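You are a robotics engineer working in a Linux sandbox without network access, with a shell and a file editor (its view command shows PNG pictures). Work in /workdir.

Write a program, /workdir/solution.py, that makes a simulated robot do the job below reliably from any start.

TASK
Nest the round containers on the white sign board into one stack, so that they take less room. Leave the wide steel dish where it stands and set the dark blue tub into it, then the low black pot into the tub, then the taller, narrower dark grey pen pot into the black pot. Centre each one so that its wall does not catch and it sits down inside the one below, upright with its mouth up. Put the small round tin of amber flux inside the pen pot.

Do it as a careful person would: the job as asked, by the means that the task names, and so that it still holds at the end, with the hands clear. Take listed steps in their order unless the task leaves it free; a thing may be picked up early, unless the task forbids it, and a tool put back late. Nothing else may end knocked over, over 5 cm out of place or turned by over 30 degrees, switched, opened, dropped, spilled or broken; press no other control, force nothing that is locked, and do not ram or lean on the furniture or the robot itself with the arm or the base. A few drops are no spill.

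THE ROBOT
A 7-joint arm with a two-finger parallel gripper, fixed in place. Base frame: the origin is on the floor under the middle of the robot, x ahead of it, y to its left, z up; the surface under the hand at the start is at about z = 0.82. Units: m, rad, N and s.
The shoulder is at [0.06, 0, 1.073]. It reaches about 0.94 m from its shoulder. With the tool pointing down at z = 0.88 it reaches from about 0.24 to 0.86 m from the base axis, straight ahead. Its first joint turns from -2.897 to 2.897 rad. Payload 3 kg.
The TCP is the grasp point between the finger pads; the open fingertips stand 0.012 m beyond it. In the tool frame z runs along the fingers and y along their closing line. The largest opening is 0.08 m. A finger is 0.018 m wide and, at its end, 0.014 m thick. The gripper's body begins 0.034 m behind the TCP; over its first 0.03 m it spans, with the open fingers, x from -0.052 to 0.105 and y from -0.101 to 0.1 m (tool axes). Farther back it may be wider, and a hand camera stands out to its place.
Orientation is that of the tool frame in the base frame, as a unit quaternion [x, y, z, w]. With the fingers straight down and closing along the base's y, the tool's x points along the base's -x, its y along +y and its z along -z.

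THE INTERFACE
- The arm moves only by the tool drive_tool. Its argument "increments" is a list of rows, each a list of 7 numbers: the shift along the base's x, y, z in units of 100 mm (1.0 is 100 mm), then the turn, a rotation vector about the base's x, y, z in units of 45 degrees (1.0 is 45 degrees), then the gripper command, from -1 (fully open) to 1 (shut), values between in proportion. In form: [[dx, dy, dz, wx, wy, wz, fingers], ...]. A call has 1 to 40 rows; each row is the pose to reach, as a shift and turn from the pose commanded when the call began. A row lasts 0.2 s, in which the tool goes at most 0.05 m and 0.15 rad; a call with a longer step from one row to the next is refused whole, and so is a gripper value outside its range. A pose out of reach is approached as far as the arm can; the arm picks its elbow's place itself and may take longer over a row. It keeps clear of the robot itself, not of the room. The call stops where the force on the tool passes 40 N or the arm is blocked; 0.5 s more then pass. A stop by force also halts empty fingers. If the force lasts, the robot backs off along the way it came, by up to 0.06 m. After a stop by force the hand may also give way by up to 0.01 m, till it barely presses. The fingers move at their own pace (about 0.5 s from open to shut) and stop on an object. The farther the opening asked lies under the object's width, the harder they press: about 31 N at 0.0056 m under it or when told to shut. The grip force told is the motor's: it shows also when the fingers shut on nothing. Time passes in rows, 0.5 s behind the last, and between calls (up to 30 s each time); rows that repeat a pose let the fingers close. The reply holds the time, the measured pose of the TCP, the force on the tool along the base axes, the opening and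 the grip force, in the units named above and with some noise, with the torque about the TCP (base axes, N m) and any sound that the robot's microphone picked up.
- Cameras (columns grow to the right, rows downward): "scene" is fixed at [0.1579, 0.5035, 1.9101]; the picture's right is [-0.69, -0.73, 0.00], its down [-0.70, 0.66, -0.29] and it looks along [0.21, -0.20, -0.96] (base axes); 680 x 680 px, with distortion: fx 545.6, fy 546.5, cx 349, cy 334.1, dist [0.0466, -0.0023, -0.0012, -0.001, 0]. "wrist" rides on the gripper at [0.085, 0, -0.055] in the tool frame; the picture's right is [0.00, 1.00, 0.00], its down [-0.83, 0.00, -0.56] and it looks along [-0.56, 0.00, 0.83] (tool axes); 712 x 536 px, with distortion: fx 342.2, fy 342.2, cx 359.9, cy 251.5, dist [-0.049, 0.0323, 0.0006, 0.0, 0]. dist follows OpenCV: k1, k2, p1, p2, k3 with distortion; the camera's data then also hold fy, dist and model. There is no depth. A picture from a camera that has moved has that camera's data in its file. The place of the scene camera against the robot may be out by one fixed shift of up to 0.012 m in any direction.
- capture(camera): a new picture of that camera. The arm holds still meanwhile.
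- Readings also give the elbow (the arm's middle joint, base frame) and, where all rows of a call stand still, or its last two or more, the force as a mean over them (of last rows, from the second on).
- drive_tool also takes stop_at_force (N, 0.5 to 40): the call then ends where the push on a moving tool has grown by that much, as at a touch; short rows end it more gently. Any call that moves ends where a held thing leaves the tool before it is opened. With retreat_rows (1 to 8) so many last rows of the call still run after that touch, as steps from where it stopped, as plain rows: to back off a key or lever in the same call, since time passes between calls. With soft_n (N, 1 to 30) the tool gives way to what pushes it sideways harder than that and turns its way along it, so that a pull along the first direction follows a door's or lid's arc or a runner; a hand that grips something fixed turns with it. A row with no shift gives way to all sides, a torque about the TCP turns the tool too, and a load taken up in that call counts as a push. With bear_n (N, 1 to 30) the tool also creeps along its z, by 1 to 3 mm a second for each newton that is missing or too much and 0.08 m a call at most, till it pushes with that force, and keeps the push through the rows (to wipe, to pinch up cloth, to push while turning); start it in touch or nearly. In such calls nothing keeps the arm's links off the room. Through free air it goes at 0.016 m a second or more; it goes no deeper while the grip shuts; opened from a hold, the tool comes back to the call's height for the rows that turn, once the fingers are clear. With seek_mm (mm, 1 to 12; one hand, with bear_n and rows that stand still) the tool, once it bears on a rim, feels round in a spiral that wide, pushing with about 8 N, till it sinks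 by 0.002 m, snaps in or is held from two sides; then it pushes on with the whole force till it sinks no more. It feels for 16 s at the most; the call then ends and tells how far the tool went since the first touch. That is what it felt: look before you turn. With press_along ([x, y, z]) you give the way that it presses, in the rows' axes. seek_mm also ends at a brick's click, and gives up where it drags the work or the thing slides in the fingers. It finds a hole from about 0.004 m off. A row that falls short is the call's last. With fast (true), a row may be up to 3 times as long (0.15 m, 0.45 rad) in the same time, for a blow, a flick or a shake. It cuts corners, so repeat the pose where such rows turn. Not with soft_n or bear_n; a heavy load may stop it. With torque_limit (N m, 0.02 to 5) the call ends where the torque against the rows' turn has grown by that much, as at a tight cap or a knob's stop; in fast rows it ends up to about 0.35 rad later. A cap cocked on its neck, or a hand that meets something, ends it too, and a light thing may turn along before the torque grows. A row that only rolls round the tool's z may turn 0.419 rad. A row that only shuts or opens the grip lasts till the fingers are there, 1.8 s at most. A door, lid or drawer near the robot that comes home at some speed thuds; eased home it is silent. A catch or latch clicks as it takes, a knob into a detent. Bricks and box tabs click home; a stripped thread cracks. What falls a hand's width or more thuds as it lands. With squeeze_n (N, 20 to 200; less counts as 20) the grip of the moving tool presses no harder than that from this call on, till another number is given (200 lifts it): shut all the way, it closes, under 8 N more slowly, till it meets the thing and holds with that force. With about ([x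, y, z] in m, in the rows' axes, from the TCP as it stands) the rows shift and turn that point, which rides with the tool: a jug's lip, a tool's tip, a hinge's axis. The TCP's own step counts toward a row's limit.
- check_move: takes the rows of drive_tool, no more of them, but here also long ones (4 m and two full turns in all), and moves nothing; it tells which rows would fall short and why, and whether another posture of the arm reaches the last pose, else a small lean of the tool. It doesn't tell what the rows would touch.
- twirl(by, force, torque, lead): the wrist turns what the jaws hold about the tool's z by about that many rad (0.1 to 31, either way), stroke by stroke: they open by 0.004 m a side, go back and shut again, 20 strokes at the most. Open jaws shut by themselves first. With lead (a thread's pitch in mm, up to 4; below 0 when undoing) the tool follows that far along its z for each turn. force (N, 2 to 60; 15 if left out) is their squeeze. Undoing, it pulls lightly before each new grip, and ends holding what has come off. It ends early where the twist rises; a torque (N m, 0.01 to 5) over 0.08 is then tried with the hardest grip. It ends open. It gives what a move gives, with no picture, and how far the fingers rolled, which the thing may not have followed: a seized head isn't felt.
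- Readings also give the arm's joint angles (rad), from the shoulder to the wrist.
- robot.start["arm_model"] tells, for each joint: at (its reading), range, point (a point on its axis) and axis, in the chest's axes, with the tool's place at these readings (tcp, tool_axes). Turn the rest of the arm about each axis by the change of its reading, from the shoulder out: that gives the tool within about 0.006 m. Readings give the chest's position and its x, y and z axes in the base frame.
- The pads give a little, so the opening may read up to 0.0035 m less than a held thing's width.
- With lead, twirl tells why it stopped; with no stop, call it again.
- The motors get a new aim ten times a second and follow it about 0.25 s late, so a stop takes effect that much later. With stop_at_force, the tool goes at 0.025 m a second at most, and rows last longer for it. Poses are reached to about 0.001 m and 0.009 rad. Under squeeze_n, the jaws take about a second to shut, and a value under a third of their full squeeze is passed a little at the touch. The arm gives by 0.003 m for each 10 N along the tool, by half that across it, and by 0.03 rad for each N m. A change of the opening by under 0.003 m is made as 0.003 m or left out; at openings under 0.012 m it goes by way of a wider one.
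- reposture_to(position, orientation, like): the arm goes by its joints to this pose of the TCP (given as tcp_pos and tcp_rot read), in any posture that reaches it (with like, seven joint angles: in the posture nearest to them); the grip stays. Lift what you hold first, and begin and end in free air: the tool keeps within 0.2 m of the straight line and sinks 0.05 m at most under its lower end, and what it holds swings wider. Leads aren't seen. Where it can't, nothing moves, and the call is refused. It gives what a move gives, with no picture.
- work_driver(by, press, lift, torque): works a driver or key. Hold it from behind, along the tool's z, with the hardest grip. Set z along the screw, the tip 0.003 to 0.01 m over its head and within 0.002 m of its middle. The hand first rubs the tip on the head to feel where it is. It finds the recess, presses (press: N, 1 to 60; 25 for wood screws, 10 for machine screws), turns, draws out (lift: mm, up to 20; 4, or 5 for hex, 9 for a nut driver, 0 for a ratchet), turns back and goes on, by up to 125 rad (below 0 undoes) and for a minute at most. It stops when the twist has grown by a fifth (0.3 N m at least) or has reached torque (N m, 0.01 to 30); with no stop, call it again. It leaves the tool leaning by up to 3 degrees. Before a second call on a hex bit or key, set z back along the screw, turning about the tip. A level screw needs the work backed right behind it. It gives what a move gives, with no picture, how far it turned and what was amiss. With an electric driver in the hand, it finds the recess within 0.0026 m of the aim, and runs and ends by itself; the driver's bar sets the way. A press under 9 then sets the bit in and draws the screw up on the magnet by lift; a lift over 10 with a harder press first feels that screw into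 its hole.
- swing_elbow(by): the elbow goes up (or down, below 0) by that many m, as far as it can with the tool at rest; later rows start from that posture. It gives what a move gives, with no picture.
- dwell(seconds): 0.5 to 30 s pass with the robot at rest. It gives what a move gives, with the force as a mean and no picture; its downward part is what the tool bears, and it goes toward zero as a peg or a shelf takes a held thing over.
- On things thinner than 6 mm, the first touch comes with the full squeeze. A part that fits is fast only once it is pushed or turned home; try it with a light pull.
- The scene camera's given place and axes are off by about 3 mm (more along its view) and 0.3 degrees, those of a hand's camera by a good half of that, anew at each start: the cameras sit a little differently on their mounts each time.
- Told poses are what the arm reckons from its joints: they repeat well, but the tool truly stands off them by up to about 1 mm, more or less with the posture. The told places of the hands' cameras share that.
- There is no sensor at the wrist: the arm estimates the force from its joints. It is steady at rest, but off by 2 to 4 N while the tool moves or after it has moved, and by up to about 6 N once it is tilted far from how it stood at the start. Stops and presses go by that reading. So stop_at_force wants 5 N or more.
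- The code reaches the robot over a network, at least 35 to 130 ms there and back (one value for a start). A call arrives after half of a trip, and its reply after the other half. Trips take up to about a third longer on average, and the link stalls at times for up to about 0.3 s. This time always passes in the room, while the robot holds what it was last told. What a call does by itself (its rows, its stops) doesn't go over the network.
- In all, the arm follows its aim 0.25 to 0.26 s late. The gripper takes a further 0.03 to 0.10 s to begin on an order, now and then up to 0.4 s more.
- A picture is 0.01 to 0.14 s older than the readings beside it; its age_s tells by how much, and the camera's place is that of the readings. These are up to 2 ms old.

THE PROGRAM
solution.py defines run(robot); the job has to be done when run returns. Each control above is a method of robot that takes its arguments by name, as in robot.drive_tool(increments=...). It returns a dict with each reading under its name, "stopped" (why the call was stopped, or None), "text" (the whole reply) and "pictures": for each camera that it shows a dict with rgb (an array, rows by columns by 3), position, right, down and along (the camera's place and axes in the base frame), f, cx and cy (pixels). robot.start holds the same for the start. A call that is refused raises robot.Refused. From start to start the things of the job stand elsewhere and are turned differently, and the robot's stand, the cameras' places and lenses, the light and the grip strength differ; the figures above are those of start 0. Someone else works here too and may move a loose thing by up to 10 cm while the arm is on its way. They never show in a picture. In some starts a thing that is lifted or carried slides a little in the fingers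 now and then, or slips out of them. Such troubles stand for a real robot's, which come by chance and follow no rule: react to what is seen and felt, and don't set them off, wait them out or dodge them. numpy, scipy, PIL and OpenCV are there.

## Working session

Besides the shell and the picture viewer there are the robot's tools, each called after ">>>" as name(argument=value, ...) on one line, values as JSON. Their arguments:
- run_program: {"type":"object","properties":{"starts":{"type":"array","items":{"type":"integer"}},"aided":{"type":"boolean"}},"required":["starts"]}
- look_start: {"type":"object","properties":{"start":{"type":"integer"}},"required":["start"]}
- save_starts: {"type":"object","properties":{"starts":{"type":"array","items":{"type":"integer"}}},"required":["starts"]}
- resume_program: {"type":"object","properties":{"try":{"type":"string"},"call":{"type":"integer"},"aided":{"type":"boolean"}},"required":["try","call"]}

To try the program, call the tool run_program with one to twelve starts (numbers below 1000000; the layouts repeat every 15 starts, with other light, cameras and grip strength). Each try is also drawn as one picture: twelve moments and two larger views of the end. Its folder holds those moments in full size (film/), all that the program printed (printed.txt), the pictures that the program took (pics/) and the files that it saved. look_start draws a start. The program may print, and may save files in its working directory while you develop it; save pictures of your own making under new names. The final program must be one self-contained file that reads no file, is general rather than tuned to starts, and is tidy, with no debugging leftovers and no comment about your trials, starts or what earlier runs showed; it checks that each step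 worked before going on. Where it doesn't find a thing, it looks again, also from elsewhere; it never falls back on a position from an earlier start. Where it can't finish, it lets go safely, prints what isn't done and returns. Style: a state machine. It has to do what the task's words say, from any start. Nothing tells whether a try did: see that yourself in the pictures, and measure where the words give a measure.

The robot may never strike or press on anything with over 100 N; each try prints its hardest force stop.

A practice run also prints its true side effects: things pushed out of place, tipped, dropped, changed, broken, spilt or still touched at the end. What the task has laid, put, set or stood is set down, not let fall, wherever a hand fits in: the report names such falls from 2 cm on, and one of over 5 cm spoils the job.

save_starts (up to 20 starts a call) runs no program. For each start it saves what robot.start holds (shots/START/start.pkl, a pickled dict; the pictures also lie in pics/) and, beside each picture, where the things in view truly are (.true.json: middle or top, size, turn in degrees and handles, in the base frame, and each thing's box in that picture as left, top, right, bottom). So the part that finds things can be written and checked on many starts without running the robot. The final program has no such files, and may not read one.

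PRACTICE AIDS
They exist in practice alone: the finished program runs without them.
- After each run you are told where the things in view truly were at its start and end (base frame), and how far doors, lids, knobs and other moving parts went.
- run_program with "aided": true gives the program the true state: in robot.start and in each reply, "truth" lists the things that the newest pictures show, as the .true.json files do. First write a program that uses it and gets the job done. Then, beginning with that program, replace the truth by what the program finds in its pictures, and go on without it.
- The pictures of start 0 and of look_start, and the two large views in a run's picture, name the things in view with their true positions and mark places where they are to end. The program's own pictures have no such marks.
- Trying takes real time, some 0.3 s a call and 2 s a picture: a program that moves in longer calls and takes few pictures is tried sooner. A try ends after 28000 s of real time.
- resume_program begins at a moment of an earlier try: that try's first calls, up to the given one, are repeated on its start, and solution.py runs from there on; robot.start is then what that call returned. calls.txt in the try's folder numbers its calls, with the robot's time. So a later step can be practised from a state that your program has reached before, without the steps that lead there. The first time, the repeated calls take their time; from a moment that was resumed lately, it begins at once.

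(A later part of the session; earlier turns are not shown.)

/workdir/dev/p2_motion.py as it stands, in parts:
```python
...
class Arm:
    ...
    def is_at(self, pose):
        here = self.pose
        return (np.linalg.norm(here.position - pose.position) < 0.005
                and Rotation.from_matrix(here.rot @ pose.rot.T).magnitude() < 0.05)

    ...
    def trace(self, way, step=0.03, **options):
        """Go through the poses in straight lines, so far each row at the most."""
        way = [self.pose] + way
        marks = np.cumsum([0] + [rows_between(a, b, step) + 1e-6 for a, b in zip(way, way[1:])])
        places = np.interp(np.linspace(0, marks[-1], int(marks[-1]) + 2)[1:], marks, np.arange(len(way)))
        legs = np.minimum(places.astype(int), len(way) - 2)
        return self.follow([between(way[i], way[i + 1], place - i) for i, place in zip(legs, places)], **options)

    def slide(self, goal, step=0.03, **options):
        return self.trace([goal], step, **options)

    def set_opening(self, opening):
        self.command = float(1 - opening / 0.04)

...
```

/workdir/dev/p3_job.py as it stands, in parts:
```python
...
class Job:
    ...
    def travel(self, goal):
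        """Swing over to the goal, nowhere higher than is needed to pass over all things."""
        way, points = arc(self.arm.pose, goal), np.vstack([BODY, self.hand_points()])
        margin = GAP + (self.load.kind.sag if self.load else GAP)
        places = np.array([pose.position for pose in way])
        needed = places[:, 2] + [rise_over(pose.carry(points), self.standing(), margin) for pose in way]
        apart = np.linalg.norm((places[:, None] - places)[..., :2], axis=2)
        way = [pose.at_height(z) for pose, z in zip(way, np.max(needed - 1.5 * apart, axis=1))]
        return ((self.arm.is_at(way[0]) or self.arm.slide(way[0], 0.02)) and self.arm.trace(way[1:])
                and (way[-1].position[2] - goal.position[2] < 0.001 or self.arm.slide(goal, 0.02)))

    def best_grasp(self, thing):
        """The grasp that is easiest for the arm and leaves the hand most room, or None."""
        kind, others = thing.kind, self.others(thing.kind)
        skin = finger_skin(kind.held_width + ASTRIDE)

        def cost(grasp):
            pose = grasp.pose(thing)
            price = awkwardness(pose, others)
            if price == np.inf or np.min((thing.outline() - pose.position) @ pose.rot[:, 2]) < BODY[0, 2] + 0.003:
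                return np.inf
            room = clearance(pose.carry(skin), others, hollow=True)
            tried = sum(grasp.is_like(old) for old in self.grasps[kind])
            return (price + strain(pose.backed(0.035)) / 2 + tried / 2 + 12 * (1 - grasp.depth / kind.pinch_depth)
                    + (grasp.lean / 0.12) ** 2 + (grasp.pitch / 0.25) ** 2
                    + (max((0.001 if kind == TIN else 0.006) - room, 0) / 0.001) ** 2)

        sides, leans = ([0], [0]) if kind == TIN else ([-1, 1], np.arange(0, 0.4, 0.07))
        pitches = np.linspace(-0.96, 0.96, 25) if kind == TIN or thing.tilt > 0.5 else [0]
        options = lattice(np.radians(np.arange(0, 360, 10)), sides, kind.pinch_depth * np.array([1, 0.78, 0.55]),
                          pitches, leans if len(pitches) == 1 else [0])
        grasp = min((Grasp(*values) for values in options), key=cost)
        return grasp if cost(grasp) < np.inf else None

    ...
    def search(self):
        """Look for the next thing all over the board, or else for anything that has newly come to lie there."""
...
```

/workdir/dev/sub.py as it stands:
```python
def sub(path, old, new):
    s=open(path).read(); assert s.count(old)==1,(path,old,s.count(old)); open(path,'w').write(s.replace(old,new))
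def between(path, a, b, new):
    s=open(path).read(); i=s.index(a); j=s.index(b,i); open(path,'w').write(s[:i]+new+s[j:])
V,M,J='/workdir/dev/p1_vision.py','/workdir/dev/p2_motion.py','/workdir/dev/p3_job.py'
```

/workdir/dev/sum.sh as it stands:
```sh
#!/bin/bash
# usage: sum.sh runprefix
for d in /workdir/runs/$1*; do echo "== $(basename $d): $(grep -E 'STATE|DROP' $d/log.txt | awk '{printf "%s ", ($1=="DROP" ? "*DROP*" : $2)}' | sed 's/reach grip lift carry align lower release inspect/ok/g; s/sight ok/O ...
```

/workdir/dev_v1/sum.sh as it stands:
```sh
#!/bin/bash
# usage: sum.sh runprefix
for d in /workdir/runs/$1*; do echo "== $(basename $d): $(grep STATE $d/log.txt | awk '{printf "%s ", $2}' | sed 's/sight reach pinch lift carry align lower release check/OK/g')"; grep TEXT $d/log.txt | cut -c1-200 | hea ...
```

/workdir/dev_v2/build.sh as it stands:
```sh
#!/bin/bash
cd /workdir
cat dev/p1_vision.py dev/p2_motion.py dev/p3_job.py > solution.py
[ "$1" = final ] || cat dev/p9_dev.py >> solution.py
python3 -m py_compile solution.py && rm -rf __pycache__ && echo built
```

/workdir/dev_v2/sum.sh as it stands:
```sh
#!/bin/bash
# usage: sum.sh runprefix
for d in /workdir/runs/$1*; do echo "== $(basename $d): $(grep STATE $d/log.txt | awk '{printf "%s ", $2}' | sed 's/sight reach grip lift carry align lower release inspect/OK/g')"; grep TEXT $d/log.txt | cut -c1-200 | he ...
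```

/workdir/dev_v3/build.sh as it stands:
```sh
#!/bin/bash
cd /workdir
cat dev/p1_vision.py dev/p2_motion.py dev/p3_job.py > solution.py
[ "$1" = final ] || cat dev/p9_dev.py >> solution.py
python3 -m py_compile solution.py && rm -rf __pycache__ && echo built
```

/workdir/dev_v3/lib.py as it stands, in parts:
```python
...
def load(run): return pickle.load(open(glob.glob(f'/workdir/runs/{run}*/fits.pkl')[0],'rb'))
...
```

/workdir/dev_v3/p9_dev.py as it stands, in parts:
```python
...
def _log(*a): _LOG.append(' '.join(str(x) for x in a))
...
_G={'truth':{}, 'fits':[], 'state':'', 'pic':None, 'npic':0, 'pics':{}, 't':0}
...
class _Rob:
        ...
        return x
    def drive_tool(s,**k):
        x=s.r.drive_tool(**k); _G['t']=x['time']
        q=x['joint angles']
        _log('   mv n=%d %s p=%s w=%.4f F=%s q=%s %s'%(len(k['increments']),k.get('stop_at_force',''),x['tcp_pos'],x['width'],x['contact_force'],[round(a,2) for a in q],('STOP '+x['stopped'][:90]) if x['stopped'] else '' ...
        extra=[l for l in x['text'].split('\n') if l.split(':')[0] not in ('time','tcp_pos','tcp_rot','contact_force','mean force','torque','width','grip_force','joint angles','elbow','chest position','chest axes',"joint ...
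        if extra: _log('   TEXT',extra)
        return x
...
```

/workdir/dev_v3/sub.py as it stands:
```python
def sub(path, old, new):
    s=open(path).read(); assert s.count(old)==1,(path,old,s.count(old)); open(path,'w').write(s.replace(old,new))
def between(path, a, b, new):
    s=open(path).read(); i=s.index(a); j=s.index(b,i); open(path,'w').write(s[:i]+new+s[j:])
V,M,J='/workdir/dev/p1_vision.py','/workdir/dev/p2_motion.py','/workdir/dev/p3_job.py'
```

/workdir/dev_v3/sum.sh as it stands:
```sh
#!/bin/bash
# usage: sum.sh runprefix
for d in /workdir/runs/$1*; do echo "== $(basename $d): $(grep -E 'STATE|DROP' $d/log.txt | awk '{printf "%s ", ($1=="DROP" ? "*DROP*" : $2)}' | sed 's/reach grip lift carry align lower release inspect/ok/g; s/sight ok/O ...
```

>>> run_program(starts=[112,113,114,115,116,117,118,119,120,121,122,123])

```text
start 112: the program ran to its end; ended at 146 s after 102 calls; force stops 0; side effects: none; picture: runs/031_start112/film.png
truly, at the start (base frame, m): blue plastic tub middle [0.463, 0.131, 0.844], turned -55.0 degrees; steel parts dish middle [0.365, 0.281, 0.841], turned -48.0 degrees; black scrap pot middle [0.708, 0.444, 0.847], turned 22.0 degrees; pen pot middle [0.115, 0.648, 0.869], turned 138.0 degrees; tin of rosin flux middle [0.46, 0.762, 0.828], turned -135.0 degrees
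truly, at the end (base frame, m): blue plastic tub middle [0.367, 0.281, 0.857], turned -5.0 degrees; steel parts dish middle [0.365, 0.281, 0.841], turned -48.0 degrees; black scrap pot middle [0.367, 0.281, 0.865], turned 23.0 degrees; pen pot middle [0.367, 0.281, 0.912], turned 88.0 degrees; tin of rosin flux middle [0.366, 0.279, 0.875], turned 116.0 degrees; black smartphone side button middle [0.532, 0.437, 0.825], slid to -0.0 (shut 0.0, open 0.001); black smartphone middle [0.506, 0.474, 0.825], turned -89.0 degrees
truly, parts that move: black smartphone side button slides from 0 (shut) to 1 (open) mm: -0 at the start, -0 to -0 on the way, -0 at the end
Done: the tub, the black pot and the pen pot are nested in the dish, with the tin inside.

start 113: the program ran to its end; ended at 155 s after 100 calls; force stops 0; side effects: none; picture: runs/031_start113/film.png
truly, at the start (base frame, m): blue plastic tub middle [0.606, 0.077, 0.843], turned 70.0 degrees; steel parts dish middle [0.24, 0.243, 0.841], turned -155.0 degrees; black scrap pot middle [0.73, 0.25, 0.847], turned 38.0 degrees; pen pot middle [0.145, 0.434, 0.869], turned -93.0 degrees; tin of rosin flux middle [0.27, 0.645, 0.828], turned -136.0 degrees; curled blue liner scrap middle [0.689, -0.116, 0.834], its own corners [[0.764, -0.144, 0.837], [0.689, -0.073, 0.829], [0.69, -0.069, 0.827], [0.76, -0.14, 0.837]], 66% lying open
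truly, at the end (base frame, m): blue plastic tub middle [0.24, 0.243, 0.857], turned -151.0 degrees; steel parts dish middle [0.24, 0.243, 0.841], turned -155.0 degrees; black scrap pot middle [0.24, 0.243, 0.865], turned 154.0 degrees; pen pot middle [0.24, 0.243, 0.911], turned -51.0 degrees; tin of rosin flux middle [0.239, 0.244, 0.874], turned -10.0 degrees; black smartphone middle [0.577, 0.403, 0.825], turned -89.0 degrees
truly, parts that move: black smartphone side button slides from 0 (shut) to 1 (open) mm: -0 at the start, -0 to -0 on the way, -0 at the end
Done: the tub, the black pot and the pen pot are nested in the dish, with the tin inside.

start 114: the program ran to its end; ended at 151 s after 103 calls; force stops 0; side effects: none; picture: runs/031_start114/film.png
truly, at the start (base frame, m): blue plastic tub middle [0.479, 0.037, 0.844], turned 109.0 degrees; steel parts dish middle [0.26, 0.225, 0.842], turned 162.0 degrees; black scrap pot middle [0.59, 0.277, 0.847], turned 17.0 degrees; pen pot middle [0.142, 0.583, 0.869], turned 24.0 degrees; tin of rosin flux middle [0.304, 0.745, 0.828], turned 57.0 degrees
truly, at the end (base frame, m): blue plastic tub middle [0.26, 0.227, 0.858], turned 74.0 degrees; steel parts dish middle [0.26, 0.225, 0.842], turned 162.0 degrees; black scrap pot middle [0.257, 0.227, 0.866], turned -43.0 degrees; pen pot middle [0.258, 0.227, 0.912], turned 74.0 degrees; tin of rosin flux middle [0.252, 0.226, 0.875], turned -174.0 degrees; black smartphone side button middle [0.532, 0.437, 0.825], slid to -0.0 (shut 0.0, open 0.001); black smartphone middle [0.506, 0.474, 0.825], turned -89.0 degrees
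truly, parts that move: black smartphone side button slides from 0 (shut) to 1 (open) mm: -0 at the start, -0 to -0 on the way, -0 at the end
Done: the tub, the black pot and the pen pot are nested in the dish, with the tin inside.

start 115: the program ran to its end; ended at 159 s after 109 calls; force stops 0; side effects: none; picture: runs/031_start115/film.png
truly, at the start (base frame, m): blue plastic tub middle [0.488, -0.28, 0.843], turned -92.0 degrees; steel parts dish middle [0.407, -0.033, 0.841], turned -156.0 degrees; black scrap pot middle [0.65, -0.25, 0.847], turned -90.0 degrees; pen pot middle [0.338, 0.213, 0.869], turned -6.0 degrees; tin of rosin flux middle [0.819, 0.27, 0.828], turned 80.0 degrees; black smartphone side button middle [0.635, -0.117, 0.825], slid to -0.0 (shut 0.0, open 0.001); black smartphone middle [0.643, -0.073, 0.825], turned -134.0 degrees
truly, at the end (base frame, m): blue plastic tub middle [0.407, -0.034, 0.857], turned -17.0 degrees; steel parts dish middle [0.407, -0.033, 0.841], turned -156.0 degrees; black scrap pot middle [0.406, -0.033, 0.865], turned -146.0 degrees; pen pot middle [0.407, -0.034, 0.911], turned -29.0 degrees; tin of rosin flux middle [0.409, -0.039, 0.874], turned 140.0 degrees; black smartphone middle [0.643, -0.073, 0.825], turned -134.0 degrees; black smartphone side button middle [0.635, -0.117, 0.825], slid to -0.0 (shut 0.0, open 0.001); silver foil pouch middle [0.765, -0.038, 0.825]
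truly, parts that move: black smartphone side button slides from 0 (shut) to 1 (open) mm: -0 at the start, -0 to -0 on the way, -0 at the end
Done: the tub, the black pot and the pen pot are nested in the dish, with the tin inside.

start 116: the program ran to its end; ended at 251 s after 153 calls; force stops 0; side effects: none; picture: runs/031_start116/film.png
truly, at the start (base frame, m): blue plastic tub middle [0.435, 0.04, 0.844], turned -127.0 degrees; steel parts dish middle [0.277, 0.213, 0.842], turned 179.0 degrees; black scrap pot middle [0.544, 0.233, 0.847], turned 1.0 degrees; pen pot middle [0.219, 0.673, 0.869], turned 123.0 degrees; tin of rosin flux middle [0.331, 0.806, 0.828], turned -69.0 degrees
truly, at the end (base frame, m): blue plastic tub middle [0.275, 0.21, 0.858], turned -30.0 degrees; steel parts dish middle [0.277, 0.212, 0.842], turned 179.0 degrees; black scrap pot middle [0.264, 0.2, 0.866], turned 94.0 degrees; pen pot middle [0.267, 0.207, 0.911], turned 159.0 degrees; tin of rosin flux middle [0.268, 0.21, 0.873], turned 144.0 degrees; black smartphone side button middle [0.532, 0.437, 0.825], slid to -0.0 (shut 0.0, open 0.001); black smartphone middle [0.506, 0.474, 0.825], turned -89.0 degrees
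truly, parts that move: black smartphone side button slides from 0 (shut) to 1 (open) mm: -0 at the start, -0 to -0 on the way, -0 at the end
Done: the tub, the black pot and the pen pot are nested in the dish, with the tin inside.

start 117: the program ran to its end; ended at 175 s after 112 calls; force stops 0; side effects: none; picture: runs/031_start117/film.png
truly, at the start (base frame, m): blue plastic tub middle [0.518, -0.308, 0.843], turned -173.0 degrees; steel parts dish middle [0.379, -0.073, 0.842], turned 77.0 degrees; black scrap pot middle [0.865, -0.199, 0.847], turned -98.0 degrees; pen pot middle [0.61, 0.3, 0.869], turned 26.0 degrees; tin of rosin flux middle [0.754, 0.207, 0.828], turned -137.0 degrees; black smartphone middle [0.693, -0.073, 0.825], turned -134.0 degrees
truly, at the end (base frame, m): blue plastic tub middle [0.381, -0.071, 0.859], turned -82.0 degrees; steel parts dish middle [0.379, -0.073, 0.842], turned 77.0 degrees; black scrap pot middle [0.382, -0.073, 0.866], turned 149.0 degrees; pen pot middle [0.382, -0.073, 0.913], turned -86.0 degrees; tin of rosin flux middle [0.382, -0.072, 0.876], turned 151.0 degrees; black smartphone middle [0.693, -0.073, 0.825], turned -134.0 degrees
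truly, parts that move: black smartphone side button slides from 0 (shut) to 1 (open) mm: -0 at the start, -0 to -0 on the way, -0 at the end
Done: the tub, the black pot and the pen pot are nested in the dish, with the tin inside.

start 118: the program ran to its end; ended at 161 s after 103 calls; force stops 0; side effects: none; picture: runs/031_start118/film.png
truly, at the start (base frame, m): blue plastic tub middle [0.378, -0.126, 0.844], turned 117.0 degrees; steel parts dish middle [0.329, 0.191, 0.842], turned 121.0 degrees; black scrap pot middle [0.843, -0.012, 0.847], turned 116.0 degrees; pen pot middle [0.498, 0.505, 0.87], turned -85.0 degrees; tin of rosin flux middle [0.822, 0.403, 0.828], turned 8.0 degrees; blue backing liner middle [0.485, -0.29, 0.829], its own corners [[0.412, -0.279, 0.826], [0.83, -0.154, 0.823], [0.83, -0.154, 0.829], [0.411, -0.283, 0.822]], 99% lying open; self-adhesive light strip middle [0.484, -0.29, 0.829], its own corners [[0.452, -0.295, 0.821], [0.831, -0.155, 0.823], [0.831, -0.155, 0.829], [0.451, -0.299, 0.821]], 98% lying open; curled blue liner scrap middle [0.355, -0.319, 0.834], its own corners [[0.388, -0.392, 0.837], [0.385, -0.289, 0.829], [0.389, -0.287, 0.827], [0.388, -0.387, 0.837]], 66% lying open; black smartphone side button middle [0.635, 0.083, 0.825], slid to -0.0 (shut 0.0, open 0.001)
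truly, at the end (base frame, m): blue plastic tub middle [0.326, 0.193, 0.858], turned -146.0 degrees; steel parts dish middle [0.329, 0.191, 0.842], turned 121.0 degrees; black scrap pot middle [0.326, 0.193, 0.866], turned -121.0 degrees; pen pot middle [0.326, 0.194, 0.913], turned -169.0 degrees; tin of rosin flux middle [0.326, 0.196, 0.876], turned -106.0 degrees; black smartphone middle [0.643, 0.127, 0.825], turned -134.0 degrees; black smartphone side button middle [0.635, 0.083, 0.825], slid to -0.0 (shut 0.0, open 0.001)
truly, parts that move: black smartphone side button slides from 0 (shut) to 1 (open) mm: -0 at the start, -0 to -0 on the way, -0 at the end
Done: the tub, the black pot and the pen pot are nested in the dish, with the tin inside.

start 119: the program ran to its end; ended at 137 s after 101 calls; force stops 0; side effects: none; picture: runs/031_start119/film.png
truly, at the start (base frame, m): blue plastic tub middle [0.5, 0.09, 0.845], turned -73.0 degrees; steel parts dish middle [0.375, 0.356, 0.841], turned -91.0 degrees; black scrap pot middle [0.675, 0.409, 0.847], turned -21.0 degrees; pen pot middle [0.27, 0.519, 0.87], turned -113.0 degrees; tin of rosin flux middle [0.277, 0.666, 0.828], turned 115.0 degrees; curled blue liner scrap middle [0.653, -0.01, 0.834], its own corners [[0.728, -0.038, 0.837], [0.653, 0.033, 0.829], [0.655, 0.037, 0.827], [0.724, -0.035, 0.837]], 66% lying open; self-adhesive light strip middle [0.724, 0.101, 0.829], its own corners [[0.705, 0.076, 0.821], [0.873, 0.443, 0.823], [0.873, 0.443, 0.829], [0.707, 0.071, 0.821]], 98% lying open; blue backing liner middle [0.725, 0.102, 0.829], its own corners [[0.665, 0.058, 0.826], [0.873, 0.443, 0.823], [0.873, 0.443, 0.829], [0.667, 0.055, 0.822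]], 99% lying open
truly, at the end (base frame, m): blue plastic tub middle [0.376, 0.356, 0.857], turned -18.0 degrees; steel parts dish middle [0.375, 0.356, 0.841], turned -91.0 degrees; black scrap pot middle [0.376, 0.354, 0.865], turned -4.0 degrees; pen pot middle [0.376, 0.355, 0.912], turned -135.0 degrees; tin of rosin flux middle [0.384, 0.359, 0.875], turned 114.0 degrees; black smartphone side button middle [0.567, 0.472, 0.825], slid to -0.0 (shut 0.0, open 0.001); black smartphone middle [0.542, 0.509, 0.825], turned -89.0 degrees
truly, parts that move: black smartphone side button slides from 0 (shut) to 1 (open) mm: -0 at the start, -0 to -0 on the way, -0 at the end
Done: the tub, the black pot and the pen pot are nested in the dish, with the tin inside.

start 120: the program ran to its end; ended at 159 s after 103 calls; force stops 0; side effects: none; picture: runs/031_start120/film.png
truly, at the start (base frame, m): blue plastic tub middle [0.636, 0.212, 0.843], turned -45.0 degrees; steel parts dish middle [0.426, 0.118, 0.842], turned 176.0 degrees; black scrap pot middle [0.728, 0.305, 0.847], turned -46.0 degrees; pen pot middle [0.146, 0.61, 0.869], turned -157.0 degrees; tin of rosin flux middle [0.442, 0.759, 0.828], turned 101.0 degrees; curled blue liner scrap middle [0.689, -0.046, 0.834], its own corners [[0.764, -0.073, 0.837], [0.689, -0.002, 0.829], [0.69, 0.002, 0.827], [0.76, -0.07, 0.837]], 66% lying open
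truly, at the end (base frame, m): blue plastic tub middle [0.424, 0.119, 0.858], turned -14.0 degrees; steel parts dish middle [0.426, 0.118, 0.842], turned 177.0 degrees; black scrap pot middle [0.421, 0.118, 0.866], turned -28.0 degrees; pen pot middle [0.42, 0.118, 0.913], turned 163.0 degrees; tin of rosin flux middle [0.42, 0.118, 0.876], turned -31.0 degrees; curled blue liner scrap middle [0.689, -0.046, 0.834], its own corners [[0.764, -0.073, 0.837], [0.689, -0.002, 0.829], [0.69, 0.002, 0.827], [0.76, -0.07, 0.837]], 66% lying open
truly, parts that move: black smartphone side button slides from 0 (shut) to 1 (open) mm: -0 at the start, -0 to -0 on the way, -0 at the end
Done: the tub, the black pot and the pen pot are nested in the dish, with the tin inside.

start 121: the program ran to its end; ended at 148 s after 102 calls; force stops 0; side effects: none; picture: runs/031_start121/film.png
truly, at the start (base frame, m): blue plastic tub middle [0.503, 0.056, 0.844], turned -167.0 degrees; steel parts dish middle [0.263, 0.293, 0.841], turned 152.0 degrees; black scrap pot middle [0.713, 0.382, 0.847], turned -154.0 degrees; pen pot middle [0.402, 0.411, 0.869], turned 109.0 degrees; tin of rosin flux middle [0.41, 0.774, 0.828], turned 89.0 degrees
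truly, at the end (base frame, m): blue plastic tub middle [0.264, 0.292, 0.857], turned -95.0 degrees; steel parts dish middle [0.263, 0.293, 0.841], turned 152.0 degrees; black scrap pot middle [0.265, 0.291, 0.865], turned -96.0 degrees; pen pot middle [0.266, 0.291, 0.912], turned 152.0 degrees; tin of rosin flux middle [0.267, 0.292, 0.875], turned -27.0 degrees
truly, parts that move: black smartphone side button slides from 0 (shut) to 1 (open) mm: -0 at the start, -0 to -0 on the way, -0 at the end
Done: the tub, the black pot and the pen pot are nested in the dish, with the tin inside.

start 122: the program ran to its end; ended at 153 s after 109 calls; force stops 0; side effects: none; picture: runs/031_start122/film.png
truly, at the start (base frame, m): blue plastic tub middle [0.54, 0.106, 0.845], turned 46.0 degrees; steel parts dish middle [0.35, 0.228, 0.842], turned -156.0 degrees; black scrap pot middle [0.735, 0.389, 0.847], turned -34.0 degrees; pen pot middle [0.213, 0.536, 0.87], turned -170.0 degrees; tin of rosin flux middle [0.24, 0.704, 0.828], turned -59.0 degrees
truly, at the end (base frame, m): blue plastic tub middle [0.351, 0.228, 0.859], turned 104.0 degrees; steel parts dish middle [0.35, 0.228, 0.842], turned -156.0 degrees; black scrap pot middle [0.353, 0.228, 0.866], turned 26.0 degrees; pen pot middle [0.353, 0.228, 0.913], turned -173.0 degrees; tin of rosin flux middle [0.352, 0.229, 0.876], turned -85.0 degrees; black smartphone side button middle [0.567, 0.472, 0.825], slid to -0.0 (shut 0.0, open 0.001)
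truly, parts that move: black smartphone side button slides from 0 (shut) to 1 (open) mm: -0 at the start, -0 to -0 on the way, -0 at the end
Done: the tub, the black pot and the pen pot are nested in the dish, with the tin inside.

start 123: the program ran to its end; ended at 153 s after 102 calls; force stops 0; side effects: none; picture: runs/031_start123/film.png
truly, at the start (base frame, m): blue plastic tub middle [0.53, 0.207, 0.843], turned -122.0 degrees; steel parts dish middle [0.334, 0.337, 0.841], turned -137.0 degrees; black scrap pot middle [0.761, 0.535, 0.847], turned -139.0 degrees; pen pot middle [0.207, 0.566, 0.87], turned -177.0 degrees; tin of rosin flux middle [0.414, 0.762, 0.828], turned -65.0 degrees
truly, at the end (base frame, m): blue plastic tub middle [0.334, 0.337, 0.857], turned -69.0 degrees; steel parts dish middle [0.334, 0.337, 0.841], turned -137.0 degrees; black scrap pot middle [0.334, 0.336, 0.865], turned -78.0 degrees; pen pot middle [0.334, 0.336, 0.912], turned 155.0 degrees; tin of rosin flux middle [0.335, 0.335, 0.875], turned -165.0 degrees; black smartphone middle [0.506, 0.474, 0.825], turned -89.0 degrees; black smartphone side button middle [0.532, 0.437, 0.825], slid to -0.0 (shut 0.0, open 0.001)
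truly, parts that move: black smartphone side button slides from 0 (shut) to 1 (open) mm: -0 at the start, -0 to -0 on the way, -0 at the end
Done: the tub, the black pot and the pen pot are nested in the dish, with the tin inside.
```

```bash
cd /workdir; dev/sum.sh 031 | grep -v "survey OK OK OK OK park" | cut -c1-220; awk '/STATE inspect black/{f=1} /STATE sight tin/{if(f)exit} f' runs/031_start116/log.txt | sed 's/ q=\[[^]]*\]//' | grep -E "STATE|FIT|STOP|TEXT|mv n=[0-9]+ [0-9]|grasp" | cut -c1-135 | awk '/FIT.*(lift|align) pen/{n++; if(n%4!=1) next} {print}' | head -70
```

```text
== 031_start116: survey OK OK sight .. rec OK sight reach rec sight reach grip rec OK park 
  STOP stopped in row 7: the held thing left the tool; the commanded pose is now the measured one
  STOP stopped in row 5: the arm was blocked (forearm on something outside); the commanded pose i
== 031_start117: survey OK OK OK sight reach rec OK park 
STATE inspect black pot t=77
  FIT#22 inspect black pot sup=0.96 top=[0.2784 0.2105 0.8941] tilt=0.3 d=[-0.4 -1.4  1.4] 
STATE sight pen pot t=82
  FIT#23 sight pen pot sup=0.89 top=[0.2193 0.673  0.918 ] tilt=0.4 d=[-0.7 -2.  -0. ] 
STATE reach pen pot t=87
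  FIT#24 reach pen pot sup=0.86 top=[0.2189 0.6733 0.918 ] tilt=0.3 d=[-0.4  0.3  0. ] 
  grasp [1.4  1.   0.03 0.   0.  ] shift [ 0.2  1.4 -0.4]
STATE grip pen pot t=91
   mv n=8 7 p=[0.1818, 0.6798, 0.9036] w=0.0248 F=[-0.1, 0.1, 1.2] 
STATE lift pen pot t=96
  FIT#25 lift pen pot sup=0.88 top=[0.2182 0.6747 0.9427] tilt=0.1 d=[-0.7  1.5  0.1] 
STATE carry pen pot t=97
   mv n=19  p=[0.2763, 0.5246, 0.9572] w=0.0000 F=[0.0, 0.6, 1.2] STOP stopped in row 7: the held thing left the tool; the commanded po
STATE recover pen pot t=101
STATE inspect pen pot t=104
  FIT#27 inspect pen pot sup=0.45 top=[0.2644 0.2035 0.9586] tilt=3.5 d=[-13.7  -6.6  -4.5] 
  FIT#28 inspect pen pot sup=0.51 top=[0.2682 0.2002 0.9603] tilt=0.8 d=[ 2.  -2.9 -2.7] 
  FIT#29 inspect black pot sup=1.00 top=[0.2787 0.2106 0.8949] tilt=0.3 d=[0.3 0.1 0.9] 
STATE sight pen pot t=107
  FIT#30 sight pen pot sup=0.92 top=[0.2771 0.5517 0.9182] tilt=0.4 d=[-0.9 -1.3  0.2] 
STATE reach pen pot t=112
  FIT#31 reach pen pot sup=0.86 top=[0.2772 0.552  0.918 ] tilt=0.3 d=[ 0.1  0.3 -0.2] 
  grasp [ 1.05 -1.    0.03  0.    0.  ] shift [ 0.2  1.4 -0.4]
STATE grip pen pot t=116
   mv n=8 7 p=[0.3096, 0.5332, 0.9042] w=0.0254 F=[0.8, -0.2, -0.2] 
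STATE lift pen pot t=121
STATE carry pen pot t=122
STATE align pen pot t=127
  FIT#34 align pen pot sup=0.84 top=[0.2792 0.21   1.0228] tilt=0.2 d=[ 0.5 -0.4 -0.6] 
  FIT#36 align black pot sup=0.79 top=[0.2772 0.2107 0.8946] tilt=0.2 d=[-1.5  0.1 -0.3] 
  FIT#39 align black pot sup=0.92 top=[0.277  0.211  0.8942] tilt=0.3 d=[-0.2  0.3 -0.4] 
STATE lower pen pot t=130
   mv n=9 6 p=[0.3079, 0.232, 0.9583] w=0.0050 F=[-0.5, 0.9, 0.5] 
   mv n=12 6 p=[0.308, 0.2319, 0.9472] w=0.0050 F=[-0.9, -0.1, 1.7] STOP stopped in row 11: the force on the tool changed by as much as
STATE release pen pot t=136
STATE inspect pen pot t=138
  FIT#40 inspect pen pot sup=0.78 top=[0.2769 0.211  0.9624] tilt=0.3 d=[-0.1 -0.3 -0.8] 
```

View /workdir/runs/031_start116/film.png

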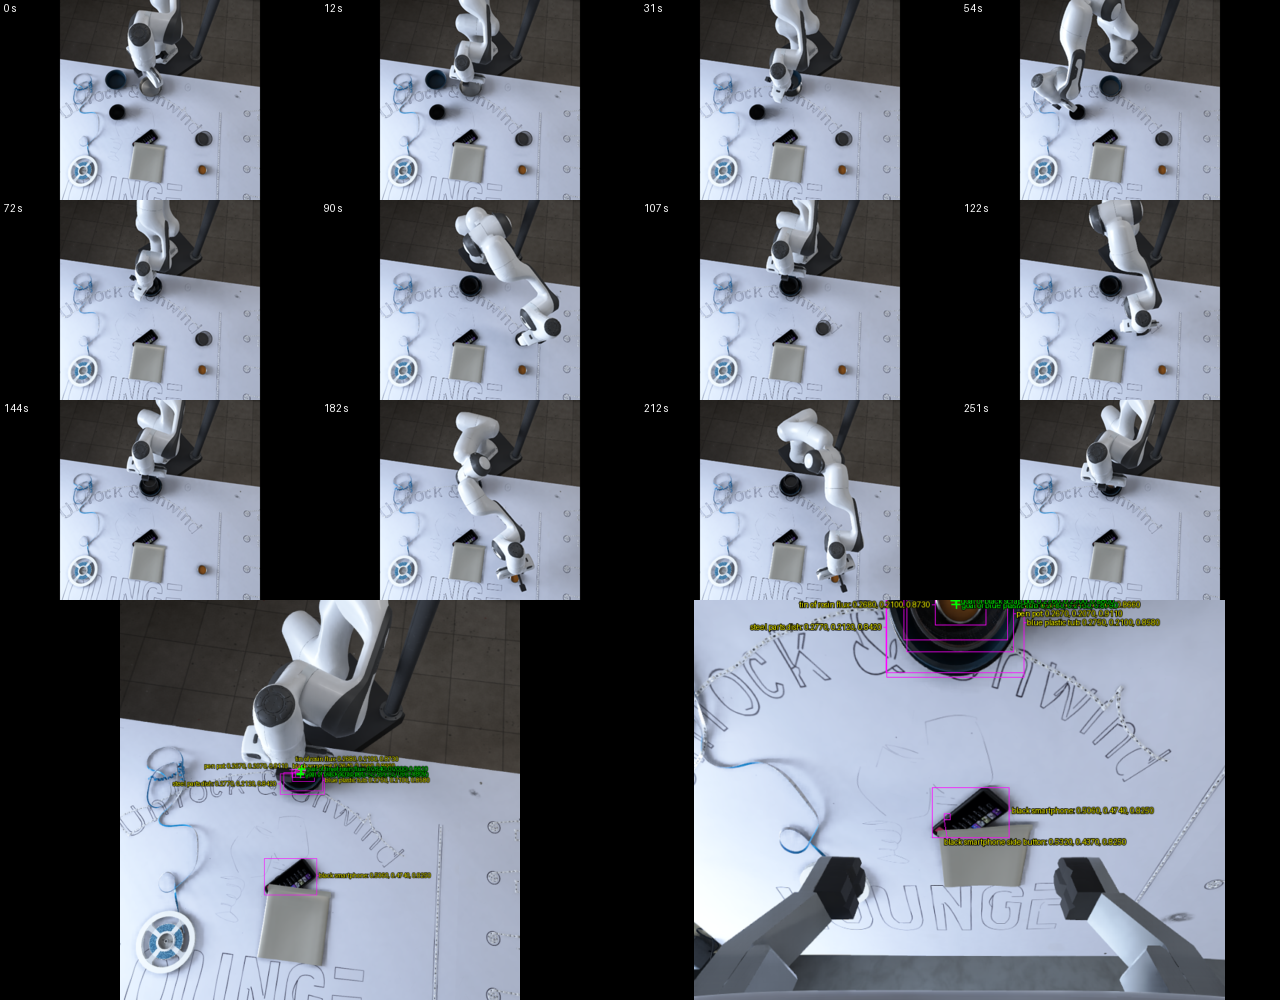

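```bash
cd /workdir; awk '/STATE sight tin/{f=1} f' runs/031_start116/log.txt | grep -v "FIT.*\(lift\|align\)" | cut -c1-185 | head -48; python3 - <<'E'
import pickle,json
s=pickle.load(open('/workdir/shots/11/start.pkl','rb')); m=s['arm_model']; print(json.dumps(m)[:1100])
E
```

```text
STATE sight tin of flux t=143
   mv n=19  p=[0.3163, 0.7503, 0.9529] w=0.0795 F=[0.5, -1.5, 0.8] q=[0.88, 0.8, 0.49, 1.39, -0.49, 0.72, 0.26] 
  FIT#41 sight tin of flux sup=0.84 top=[0.3307 0.8061 0.8361] tilt=0.5 d=[-0.3  0.1  0.1] 
STATE reach tin of flux t=148
   mv n=29  p=[0.3217, 0.7844, 0.9014] w=0.0696 F=[0.7, -1.0, -0.6] q=[0.74, 1.12, 0.83, 1.18, -1.0, 0.81, -2.68] 
   mv n=1  p=[0.3225, 0.785, 0.8883] w=0.0696 F=[0.1, -1.7, 0.2] q=[0.75, 1.14, 0.81, 1.17, -1.01, 0.79, -2.68] 
   mv n=2  p=[0.3266, 0.7947, 0.8603] w=0.0696 F=[0.0, -1.7, -1.2] q=[0.79, 1.21, 0.79, 1.09, -1.02, 0.76, -2.7] 
  FIT#42 reach tin of flux sup=0.04 top=[0.3317 0.8069 0.8361] tilt=0.6 d=[ 1.   0.8 -0.1] 
  grasp [4.36 0.   0.01 0.4  0.  ] shift [ 0.2  1.4 -0.4]
STATE recover tin of flux t=158
   mv n=3  p=[0.3265, 0.7947, 0.8602] w=0.0696 F=[-0.3, -1.9, -1.2] q=[0.79, 1.21, 0.79, 1.08, -1.02, 0.76, -2.7] 
   mv n=5  p=[0.321, 0.7796, 0.897] w=0.0696 F=[-0.5, 0.3, -2.3] q=[0.71, 1.11, 0.85, 1.22, -1.04, 0.78, -2.65] 
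STATE inspect tin of flux t=161
   mv n=33  p=[0.2825, 0.2177, 1.0618] w=0.0795 F=[0.7, 0.8, -0.5] q=[0.03, -0.89, 0.66, 2.7, 0.49, 1.33, -0.46] 
  FIT#43 inspect tin of flux sup=0.31 top=[0.2795 0.2128 0.9786] tilt=0.4 d=[2.5 1.8 0.3] 
  FIT#44 inspect pen pot sup=0.83 top=[0.2771 0.2107 0.9623] tilt=0.4 d=[ 0.2 -0.3 -0.1] 
STATE sight tin of flux t=168
   mv n=19  p=[0.3737, 0.752, 0.9501] w=0.0795 F=[1.4, -0.8, -0.1] q=[0.67, 0.95, 0.74, 1.28, -0.81, 0.76, 0.38] 
  FIT#45 sight tin of flux sup=0.83 top=[0.3924 0.8142 0.837 ] tilt=0.8 d=[-1.6 -0.8  1. ] 
STATE reach tin of flux t=174
   mv n=29  p=[0.3824, 0.788, 0.8967] w=0.0696 F=[0.4, -0.7, -0.3] q=[0.65, 1.26, 0.97, 1.06, -1.18, 0.8, -2.74] 
   mv n=1  p=[0.382, 0.7886, 0.8876] w=0.0696 F=[-0.1, -0.4, -0.3] q=[0.67, 1.27, 0.96, 1.05, -1.19, 0.79, -2.73] 
   mv n=3  p=[0.3883, 0.802, 0.8617] w=0.0696 F=[1.1, -1.4, -0.6] q=[0.74, 1.37, 0.94, 0.89, -1.16, 0.8, -2.8] 
  FIT#46 reach tin of flux sup=0.65 top=[0.3934 0.8144 0.837 ] tilt=2.0 d=[ 1.   0.2 -0.1] 
  grasp [4.36 0.   0.01 0.48 0.  ] shift [ 0.2  1.4 -0.4]
STATE grip tin of flux t=184
   mv n=1  p=[0.3889, 0.8055, 0.8534] w=0.0696 F=[0.3, -1.2, -1.5] q=[0.78, 1.41, 0.95, 0.81, -1.14, 0.83, -2.85] 
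   mv n=5 7 p=[0.3937, 0.8126, 0.8439] w=0.0696 F=[1.2, 0.2, 0.0] q=[0.86, 1.48, 0.95, 0.64, -1.11, 0.85, -2.92] STOP stopped in row 5: the arm was blocked (forearm on something outside
   TEXT ['the forearm leant on something, up to 35 N', 'stops so far: 1']
   mv n=1  p=[0.3941, 0.8122, 0.8476] w=0.0696 F=[1.2, -0.3, -0.2] q=[0.86, 1.47, 0.95, 0.65, -1.11, 0.86, -2.92] 
   TEXT ['the forearm leant on something, up to 33 N', 'stops so far: 1']
STATE recover tin of flux t=188
   mv n=3  p=[0.3943, 0.8122, 0.8479] w=0.0696 F=[1.1, -0.2, -0.3] q=[0.86, 1.47, 0.95, 0.65, -1.11, 0.86, -2.92] 
   TEXT ['stops so far: 1']
   mv n=5  p=[0.3886, 0.7961, 0.8842] w=0.0696 F=[0.4, -0.2, -0.6] q=[0.72, 1.31, 0.94, 0.94, -1.13, 0.83, -2.8] 
   TEXT ['stops so far: 1']
STATE inspect tin of flux t=190
   mv n=1  p=[0.3881, 0.796, 0.8948] w=0.0795 F=[0.6, 0.5, -1.3] q=[0.72, 1.29, 0.95, 0.95, -1.12, 0.84, -2.81] 
   TEXT ['stops so far: 1']
   mv n=33  p=[0.2829, 0.2159, 1.0629] w=0.0795 F=[1.1, 1.6, 0.4] q=[-1.71, 0.84, 2.55, 2.7, -0.42, 1.31, 0.4] 
   TEXT ['stops so far: 1']
  FIT#47 inspect tin of flux sup=0.38 top=[0.275  0.2009 0.9756] tilt=0.6 d=[-2.2 -9.9 -2.6] 
  FIT#48 inspect pen pot sup=0.63 top=[0.2689 0.2107 0.9582] tilt=1.9 d=[-8.3 -0.  -4.1] 
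STATE sight tin of flux t=198
   mv n=20  p=[0.3734, 0.7661, 0.9471] w=0.0795 F=[-0.5, -0.7, -0.4] q=[-1.51, -0.96, 2.48, 1.25, 0.74, 0.7, -0.35] 
   TEXT ['stops so far: 1']
  FIT#49 sight tin of flux sup=0.78 top=[0.3926 0.8141 0.837 ] tilt=0.7 d=[-0.8 -0.3  1. ] 
STATE reach tin of flux t=204
{"at": [0.55467, -0.38589, 0.06597, 2.04361, 0.02391, 1.48248, 0.61348], "range": [[-2.86234, 2.86234], [-1.72788, 1.72788], [-2.86234, 2.86234], [0.10472, 3.03687], [-2.86234, 2.86234], [-0.57596, 3.12414], [-3.64774, 2.07694]], "point": [[0.06, 0.0, 0.0], [0.06, 0.0, 0.0], [-0.0411, -0.0626, 0.2928], [0.0209, -0.0179, 0.3237], [0.3383, 0.2083, 0.3723], [0.3383, 0.2083, 0.3723], [0.4104, 0.2589, 0.2654]], "axis": [[0.0, 0.0, 1.0], [-0.5266, 0.8501, 0.0], [-0.32, -0.1982, 0.9265], [-0.5774, 0.8161, -0.0248], [0.8144, 0.5736, -0.0875], [-0.5759, 0.8175, -0.001], [0.0012, -0.0004, -1.0]], "slides": [false, false, false, false, false, false, false], "tcp": [0.4105, 0.2589, 0.1654], "tool_axes": [[-1.0, -0.0002, -0.0011], [-0.0002, 1.0, -0.0004], [0.0012, -0.0004, -1.0]]}
```

```bash
cd /workdir; cat > dev/t_elbow.py <<'E'
import re,glob,sys,numpy as np
from scipy.spatial.transform import Rotation as R
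rz=lambda a:R.from_euler('z',a).as_matrix(); ry=lambda a:R.from_euler('y',a).as_matrix()
def spheres(q):
    S=np.array([.06,0,1.073]); A=rz(q[0])@ry(q[1])@rz(q[2]); E=S+A@[.0825,0,.316]; B=A@ry(q[3])
    return np.array([S+A@[0,0,z] for z in(.15,.25)]+[E+A@[0,y,0] for y in(-.06,0,.06)]+[E+B@[-.0825,0,z] for z in(.08,.15,.22,.3,.384)])
out=[]
for d in sorted(sum([glob.glob(f'/workdir/runs/{r}*/log.txt') for r in sys.argv[1:]],[])):
    top=None; best=(9,); roll=0
    for l in open(d):
        m=re.search(r'(inspect|sight) pen pot sup=(0\.[6-9]|1\.)\d* top=\[\s*([-\d.]+)\s+([-\d.]+)\s+([-\d.]+)',l)
        if m: top=np.array(list(map(float,m.groups()[2:])))
        m=re.search(r'q=\[([^]]*)\]',l)
        if m and top is not None:
            q=np.array(eval(m.group(1))); p=spheres(q); roll=max(roll,abs(np.sin(q[1])*np.sin(q[2])))
            c=np.hypot(np.maximum(np.linalg.norm((p-top)[:,:2],axis=1)-.04,0),np.maximum(p[:,2]-top[2],0))-.057
            best=min(best,(round(float(c.min()),3),int(c.argmin())))
    out.append((best,round(float(roll),2),d.split('/')[3]))
for o in sorted(out)[:7]: print(o)
print('max roll',max(o[1] for o in out))
E
python3 dev/t_elbow.py 026 029 030 031
cat > /tmp/e.py <<'E'
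exec(open('/workdir/dev/sub.py').read())
sub(M,'''    def set_opening(self, opening):''','''    def raise_elbow(self):
        """Swing the elbow back up if it has drifted aside, where it would hang low over the things."""
        joints = self.reading["joint angles"]
        if abs(np.sin(joints[1]) * np.sin(joints[2])) > 0.15:
            self.reading = self.robot.swing_elbow(by=0.2)

    def set_opening(self, opening):''')
between(J,'        return ((self.arm.is_at(way[0])','    def best_grasp','''        if not ((self.arm.is_at(way[0]) or self.arm.slide(way[0], 0.02)) and self.arm.trace(way[1:])):
            return False
        self.arm.raise_elbow()
        return self.arm.is_at(goal) or self.arm.slide(goal, 0.02)

''')
sub('/workdir/dev/p9_dev.py','''    def drive_tool(s,**k):''','''    def swing_elbow(s,**k):
        a=_G['job'].arm.reading; x=s.r.swing_elbow(**k)
        _log('   SWING dt=%.1f dp=%.4f elbow %s -> %s q=%s %s'%(x['time']-a['time'],np.linalg.norm(np.subtract(x['tcp_pos'],a['tcp_pos'])),a['elbow'],x['elbow'],[round(v,2) for v in x['joint angles']],x['stopped'] or ''))
        return x
    def drive_tool(s,**k):''')
E
python3 /tmp/e.py; dev/build.sh
```

```text
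((-0.008, 2), 0.81, '031_start116')
((0.041, 3), 0.54, '030_start43')
((0.048, 2), 0.56, '031_start121')
((0.053, 2), 0.5, '031_start112')
((0.067, 7), 0.58, '029_start111')
((0.074, 3), 0.46, '029_start103')
((0.075, 2), 0.48, '026_start43')
max roll 0.81
built
```

>>> run_program(starts=[131,133])

```text
start 131: the program ran to its end; ended at 160 s after 109 calls; force stops 0; side effects: none; picture: runs/032_start131/film.png
truly, at the start (base frame, m): blue plastic tub middle [0.435, 0.04, 0.844], turned -127.0 degrees; steel parts dish middle [0.277, 0.213, 0.842], turned 179.0 degrees; black scrap pot middle [0.544, 0.233, 0.847], turned 1.0 degrees; pen pot middle [0.219, 0.673, 0.869], turned 123.0 degrees; tin of rosin flux middle [0.331, 0.806, 0.828], turned -69.0 degrees; self-adhesive light strip middle [0.688, 0.066, 0.829], its own corners [[0.67, 0.041, 0.821], [0.838, 0.407, 0.823], [0.838, 0.407, 0.829], [0.672, 0.036, 0.821]], 98% lying open; blue backing liner middle [0.689, 0.067, 0.829], its own corners [[0.63, 0.023, 0.826], [0.837, 0.408, 0.823], [0.837, 0.408, 0.829], [0.632, 0.02, 0.822]], 99% lying open; curled blue liner scrap middle [0.618, -0.046, 0.834], its own corners [[0.693, -0.073, 0.837], [0.618, -0.002, 0.829], [0.619, 0.002, 0.827], [0.689, -0.07, 0.837]], 66% lying open
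truly, at the end (base frame, m): blue plastic tub middle [0.278, 0.212, 0.859], turned -38.0 degrees; steel parts dish middle [0.277, 0.213, 0.842], turned 179.0 degrees; black scrap pot middle [0.28, 0.211, 0.866], turned 94.0 degrees; pen pot middle [0.28, 0.211, 0.913], turned 8.0 degrees; tin of rosin flux middle [0.28, 0.21, 0.876], turned 145.0 degrees; black smartphone side button middle [0.532, 0.437, 0.825], slid to -0.0 (shut 0.0, open 0.001); black smartphone middle [0.506, 0.474, 0.825], turned -89.0 degrees
truly, parts that move: black smartphone side button slides from 0 (shut) to 1 (open) mm: -0 at the start, -0 to -0 on the way, -0 at the end
Done: the tub, the black pot and the pen pot are nested in the dish, with the tin inside.

start 133: the program ran to its end; ended at 156 s after 104 calls; force stops 0; side effects: none; picture: runs/032_start133/film.png
truly, at the start (base frame, m): blue plastic tub middle [0.378, -0.126, 0.844], turned 117.0 degrees; steel parts dish middle [0.329, 0.191, 0.842], turned 121.0 degrees; black scrap pot middle [0.843, -0.012, 0.847], turned 116.0 degrees; pen pot middle [0.498, 0.505, 0.87], turned -85.0 degrees; tin of rosin flux middle [0.822, 0.403, 0.828], turned 8.0 degrees; curled blue liner scrap middle [0.355, -0.319, 0.834], its own corners [[0.388, -0.392, 0.837], [0.385, -0.289, 0.829], [0.389, -0.287, 0.827], [0.388, -0.387, 0.837]], 66% lying open; self-adhesive light strip middle [0.483, -0.29, 0.829], its own corners [[0.452, -0.295, 0.821], [0.831, -0.155, 0.823], [0.831, -0.155, 0.829], [0.45, -0.3, 0.821]], 98% lying open; blue backing liner middle [0.485, -0.29, 0.829], its own corners [[0.412, -0.279, 0.826], [0.83, -0.154, 0.823], [0.83, -0.154, 0.829], [0.411, -0.283, 0.822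]], 99% lying open
truly, at the end (base frame, m): blue plastic tub middle [0.326, 0.192, 0.858], turned -148.0 degrees; steel parts dish middle [0.329, 0.191, 0.842], turned 121.0 degrees; black scrap pot middle [0.323, 0.191, 0.866], turned -122.0 degrees; pen pot middle [0.323, 0.191, 0.913], turned -169.0 degrees; tin of rosin flux middle [0.326, 0.194, 0.876], turned -105.0 degrees; black smartphone middle [0.643, 0.127, 0.825], turned -134.0 degrees; black smartphone side button middle [0.635, 0.082, 0.825], slid to -0.0 (shut 0.0, open 0.001)
truly, parts that move: black smartphone side button slides from 0 (shut) to 1 (open) mm: -0 at the start, -0 to -0 on the way, -0 at the end
Done: the tub, the black pot and the pen pot are nested in the dish, with the tin inside.
```

```bash
cd /workdir; dev/sum.sh 032; python3 dev/t_elbow.py 032; grep -h -B1 SWING runs/032_start13[13]/log.txt | grep -v "^--" | sed 's/w=.*q=/q=/' | cut -c1-175 | head -32
```

```text
== 032_start131: survey OK OK OK OK park 
== 032_start133: survey OK OK OK OK park 
((0.091, 3), 0.42, '032_start133')
((0.105, 2), 0.28, '032_start131')
max roll 0.42
   mv n=12  p=[0.2845, 0.2176, 0.9814] q=[0.52, -0.6, 0.27, 2.86, 0.18, 0.95, -0.14] 
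   SWING dt=0.8 dp=0.0003 elbow [-0.0479, -0.0369, 1.3789] -> [-0.0479, -0.0369, 1.3789] q=[0.52, -0.6, 0.27, 2.86, 0.18, 0.95, -0.14] 
   mv n=12  p=[0.2848, 0.2176, 0.9922] q=[0.29, -0.67, 0.5, 2.83, 0.35, 1.03, -0.28] 
   SWING dt=1.4 dp=0.0004 elbow [-0.085, -0.0021, 1.3661] -> [-0.0219, -0.0741, 1.38] q=[0.75, -0.6, 0.02, 2.84, 0.01, 0.98, -0.01] 
   mv n=13  p=[0.2852, 0.2155, 1.0616] q=[1.02, -0.72, -0.24, 2.72, -0.16, 1.22, 0.15] 
   SWING dt=0.9 dp=0.0002 elbow [-0.0, -0.1361, 1.3638] -> [-0.0, -0.1361, 1.3638] q=[1.02, -0.72, -0.24, 2.72, -0.16, 1.22, 0.15] 
   mv n=27  p=[0.32, 0.7848, 0.9184] q=[1.02, 0.93, 0.36, 1.22, -0.57, 0.69, -2.63] 
   SWING dt=1.0 dp=0.0008 elbow [0.1931, 0.2689, 1.2008] -> [0.175, 0.2749, 1.2071] q=[1.12, 0.9, 0.2, 1.23, -0.39, 0.65, -2.71] 
   mv n=10  p=[0.3283, 0.1914, 0.9815] q=[0.33, -0.59, 0.33, 2.86, 0.23, 0.85, -0.17] 
   SWING dt=1.1 dp=0.0005 elbow [-0.053, -0.011, 1.379] -> [-0.027, -0.0489, 1.384] q=[0.56, -0.56, 0.07, 2.87, 0.04, 0.84, -0.03] 
   mv n=12  p=[0.327, 0.1919, 0.9927] q=[0.24, -0.63, 0.41, 2.84, 0.3, 0.92, -0.23] 
   SWING dt=1.1 dp=0.0004 elbow [-0.069, 0.0011, 1.373] -> [-0.0541, -0.021, 1.3778] q=[0.37, -0.6, 0.27, 2.85, 0.2, 0.9, -0.15] 
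   mv n=12  p=[0.498, 0.5002, 1.0177] q=[0.49, 0.44, 0.42, 1.65, -0.2, 1.1, 0.13] 
   SWING dt=0.8 dp=0.0004 elbow [0.222, 0.1248, 1.328] -> [0.2211, 0.1249, 1.328] q=[0.49, 0.43, 0.43, 1.66, -0.2, 1.1, 0.13] 
   mv n=3  p=[0.469, 0.5296, 0.9722] q=[0.56, 0.5, 0.42, 1.67, -0.25, 1.03, 0.19] 
   SWING dt=0.8 dp=0.0003 elbow [0.2281, 0.1439, 1.3139] -> [0.2281, 0.1439, 1.3139] q=[0.56, 0.5, 0.42, 1.67, -0.24, 1.03, 0.19] 
   mv n=29  p=[0.8012, 0.3902, 0.9097] q=[0.15, 1.02, 0.52, 1.13, -0.61, 0.71, -2.92] 
   SWING dt=1.0 dp=0.0001 elbow [0.357, 0.088, 1.1761] -> [0.3531, 0.0959, 1.1812] q=[0.2, 1.0, 0.44, 1.14, -0.51, 0.69, -2.96] 
   mv n=20  p=[0.3227, 0.1916, 1.0027] q=[0.42, -0.47, 0.35, 2.68, -0.15, 1.16, -0.88] 
   SWING dt=0.8 dp=0.0004 elbow [-0.0179, -0.004, 1.39] -> [-0.0179, -0.004, 1.39] q=[0.42, -0.47, 0.35, 2.68, -0.15, 1.16, -0.88] 
   mv n=11  p=[0.3249, 0.1912, 1.061] q=[0.3, -0.72, 0.3, 2.72, 0.21, 1.15, -0.18] 
   SWING dt=1.0 dp=0.0002 elbow [-0.089, -0.0201, 1.363] -> [-0.0698, -0.052, 1.3679] q=[0.47, -0.69, 0.15, 2.73, 0.1, 1.13, -0.09] 
```

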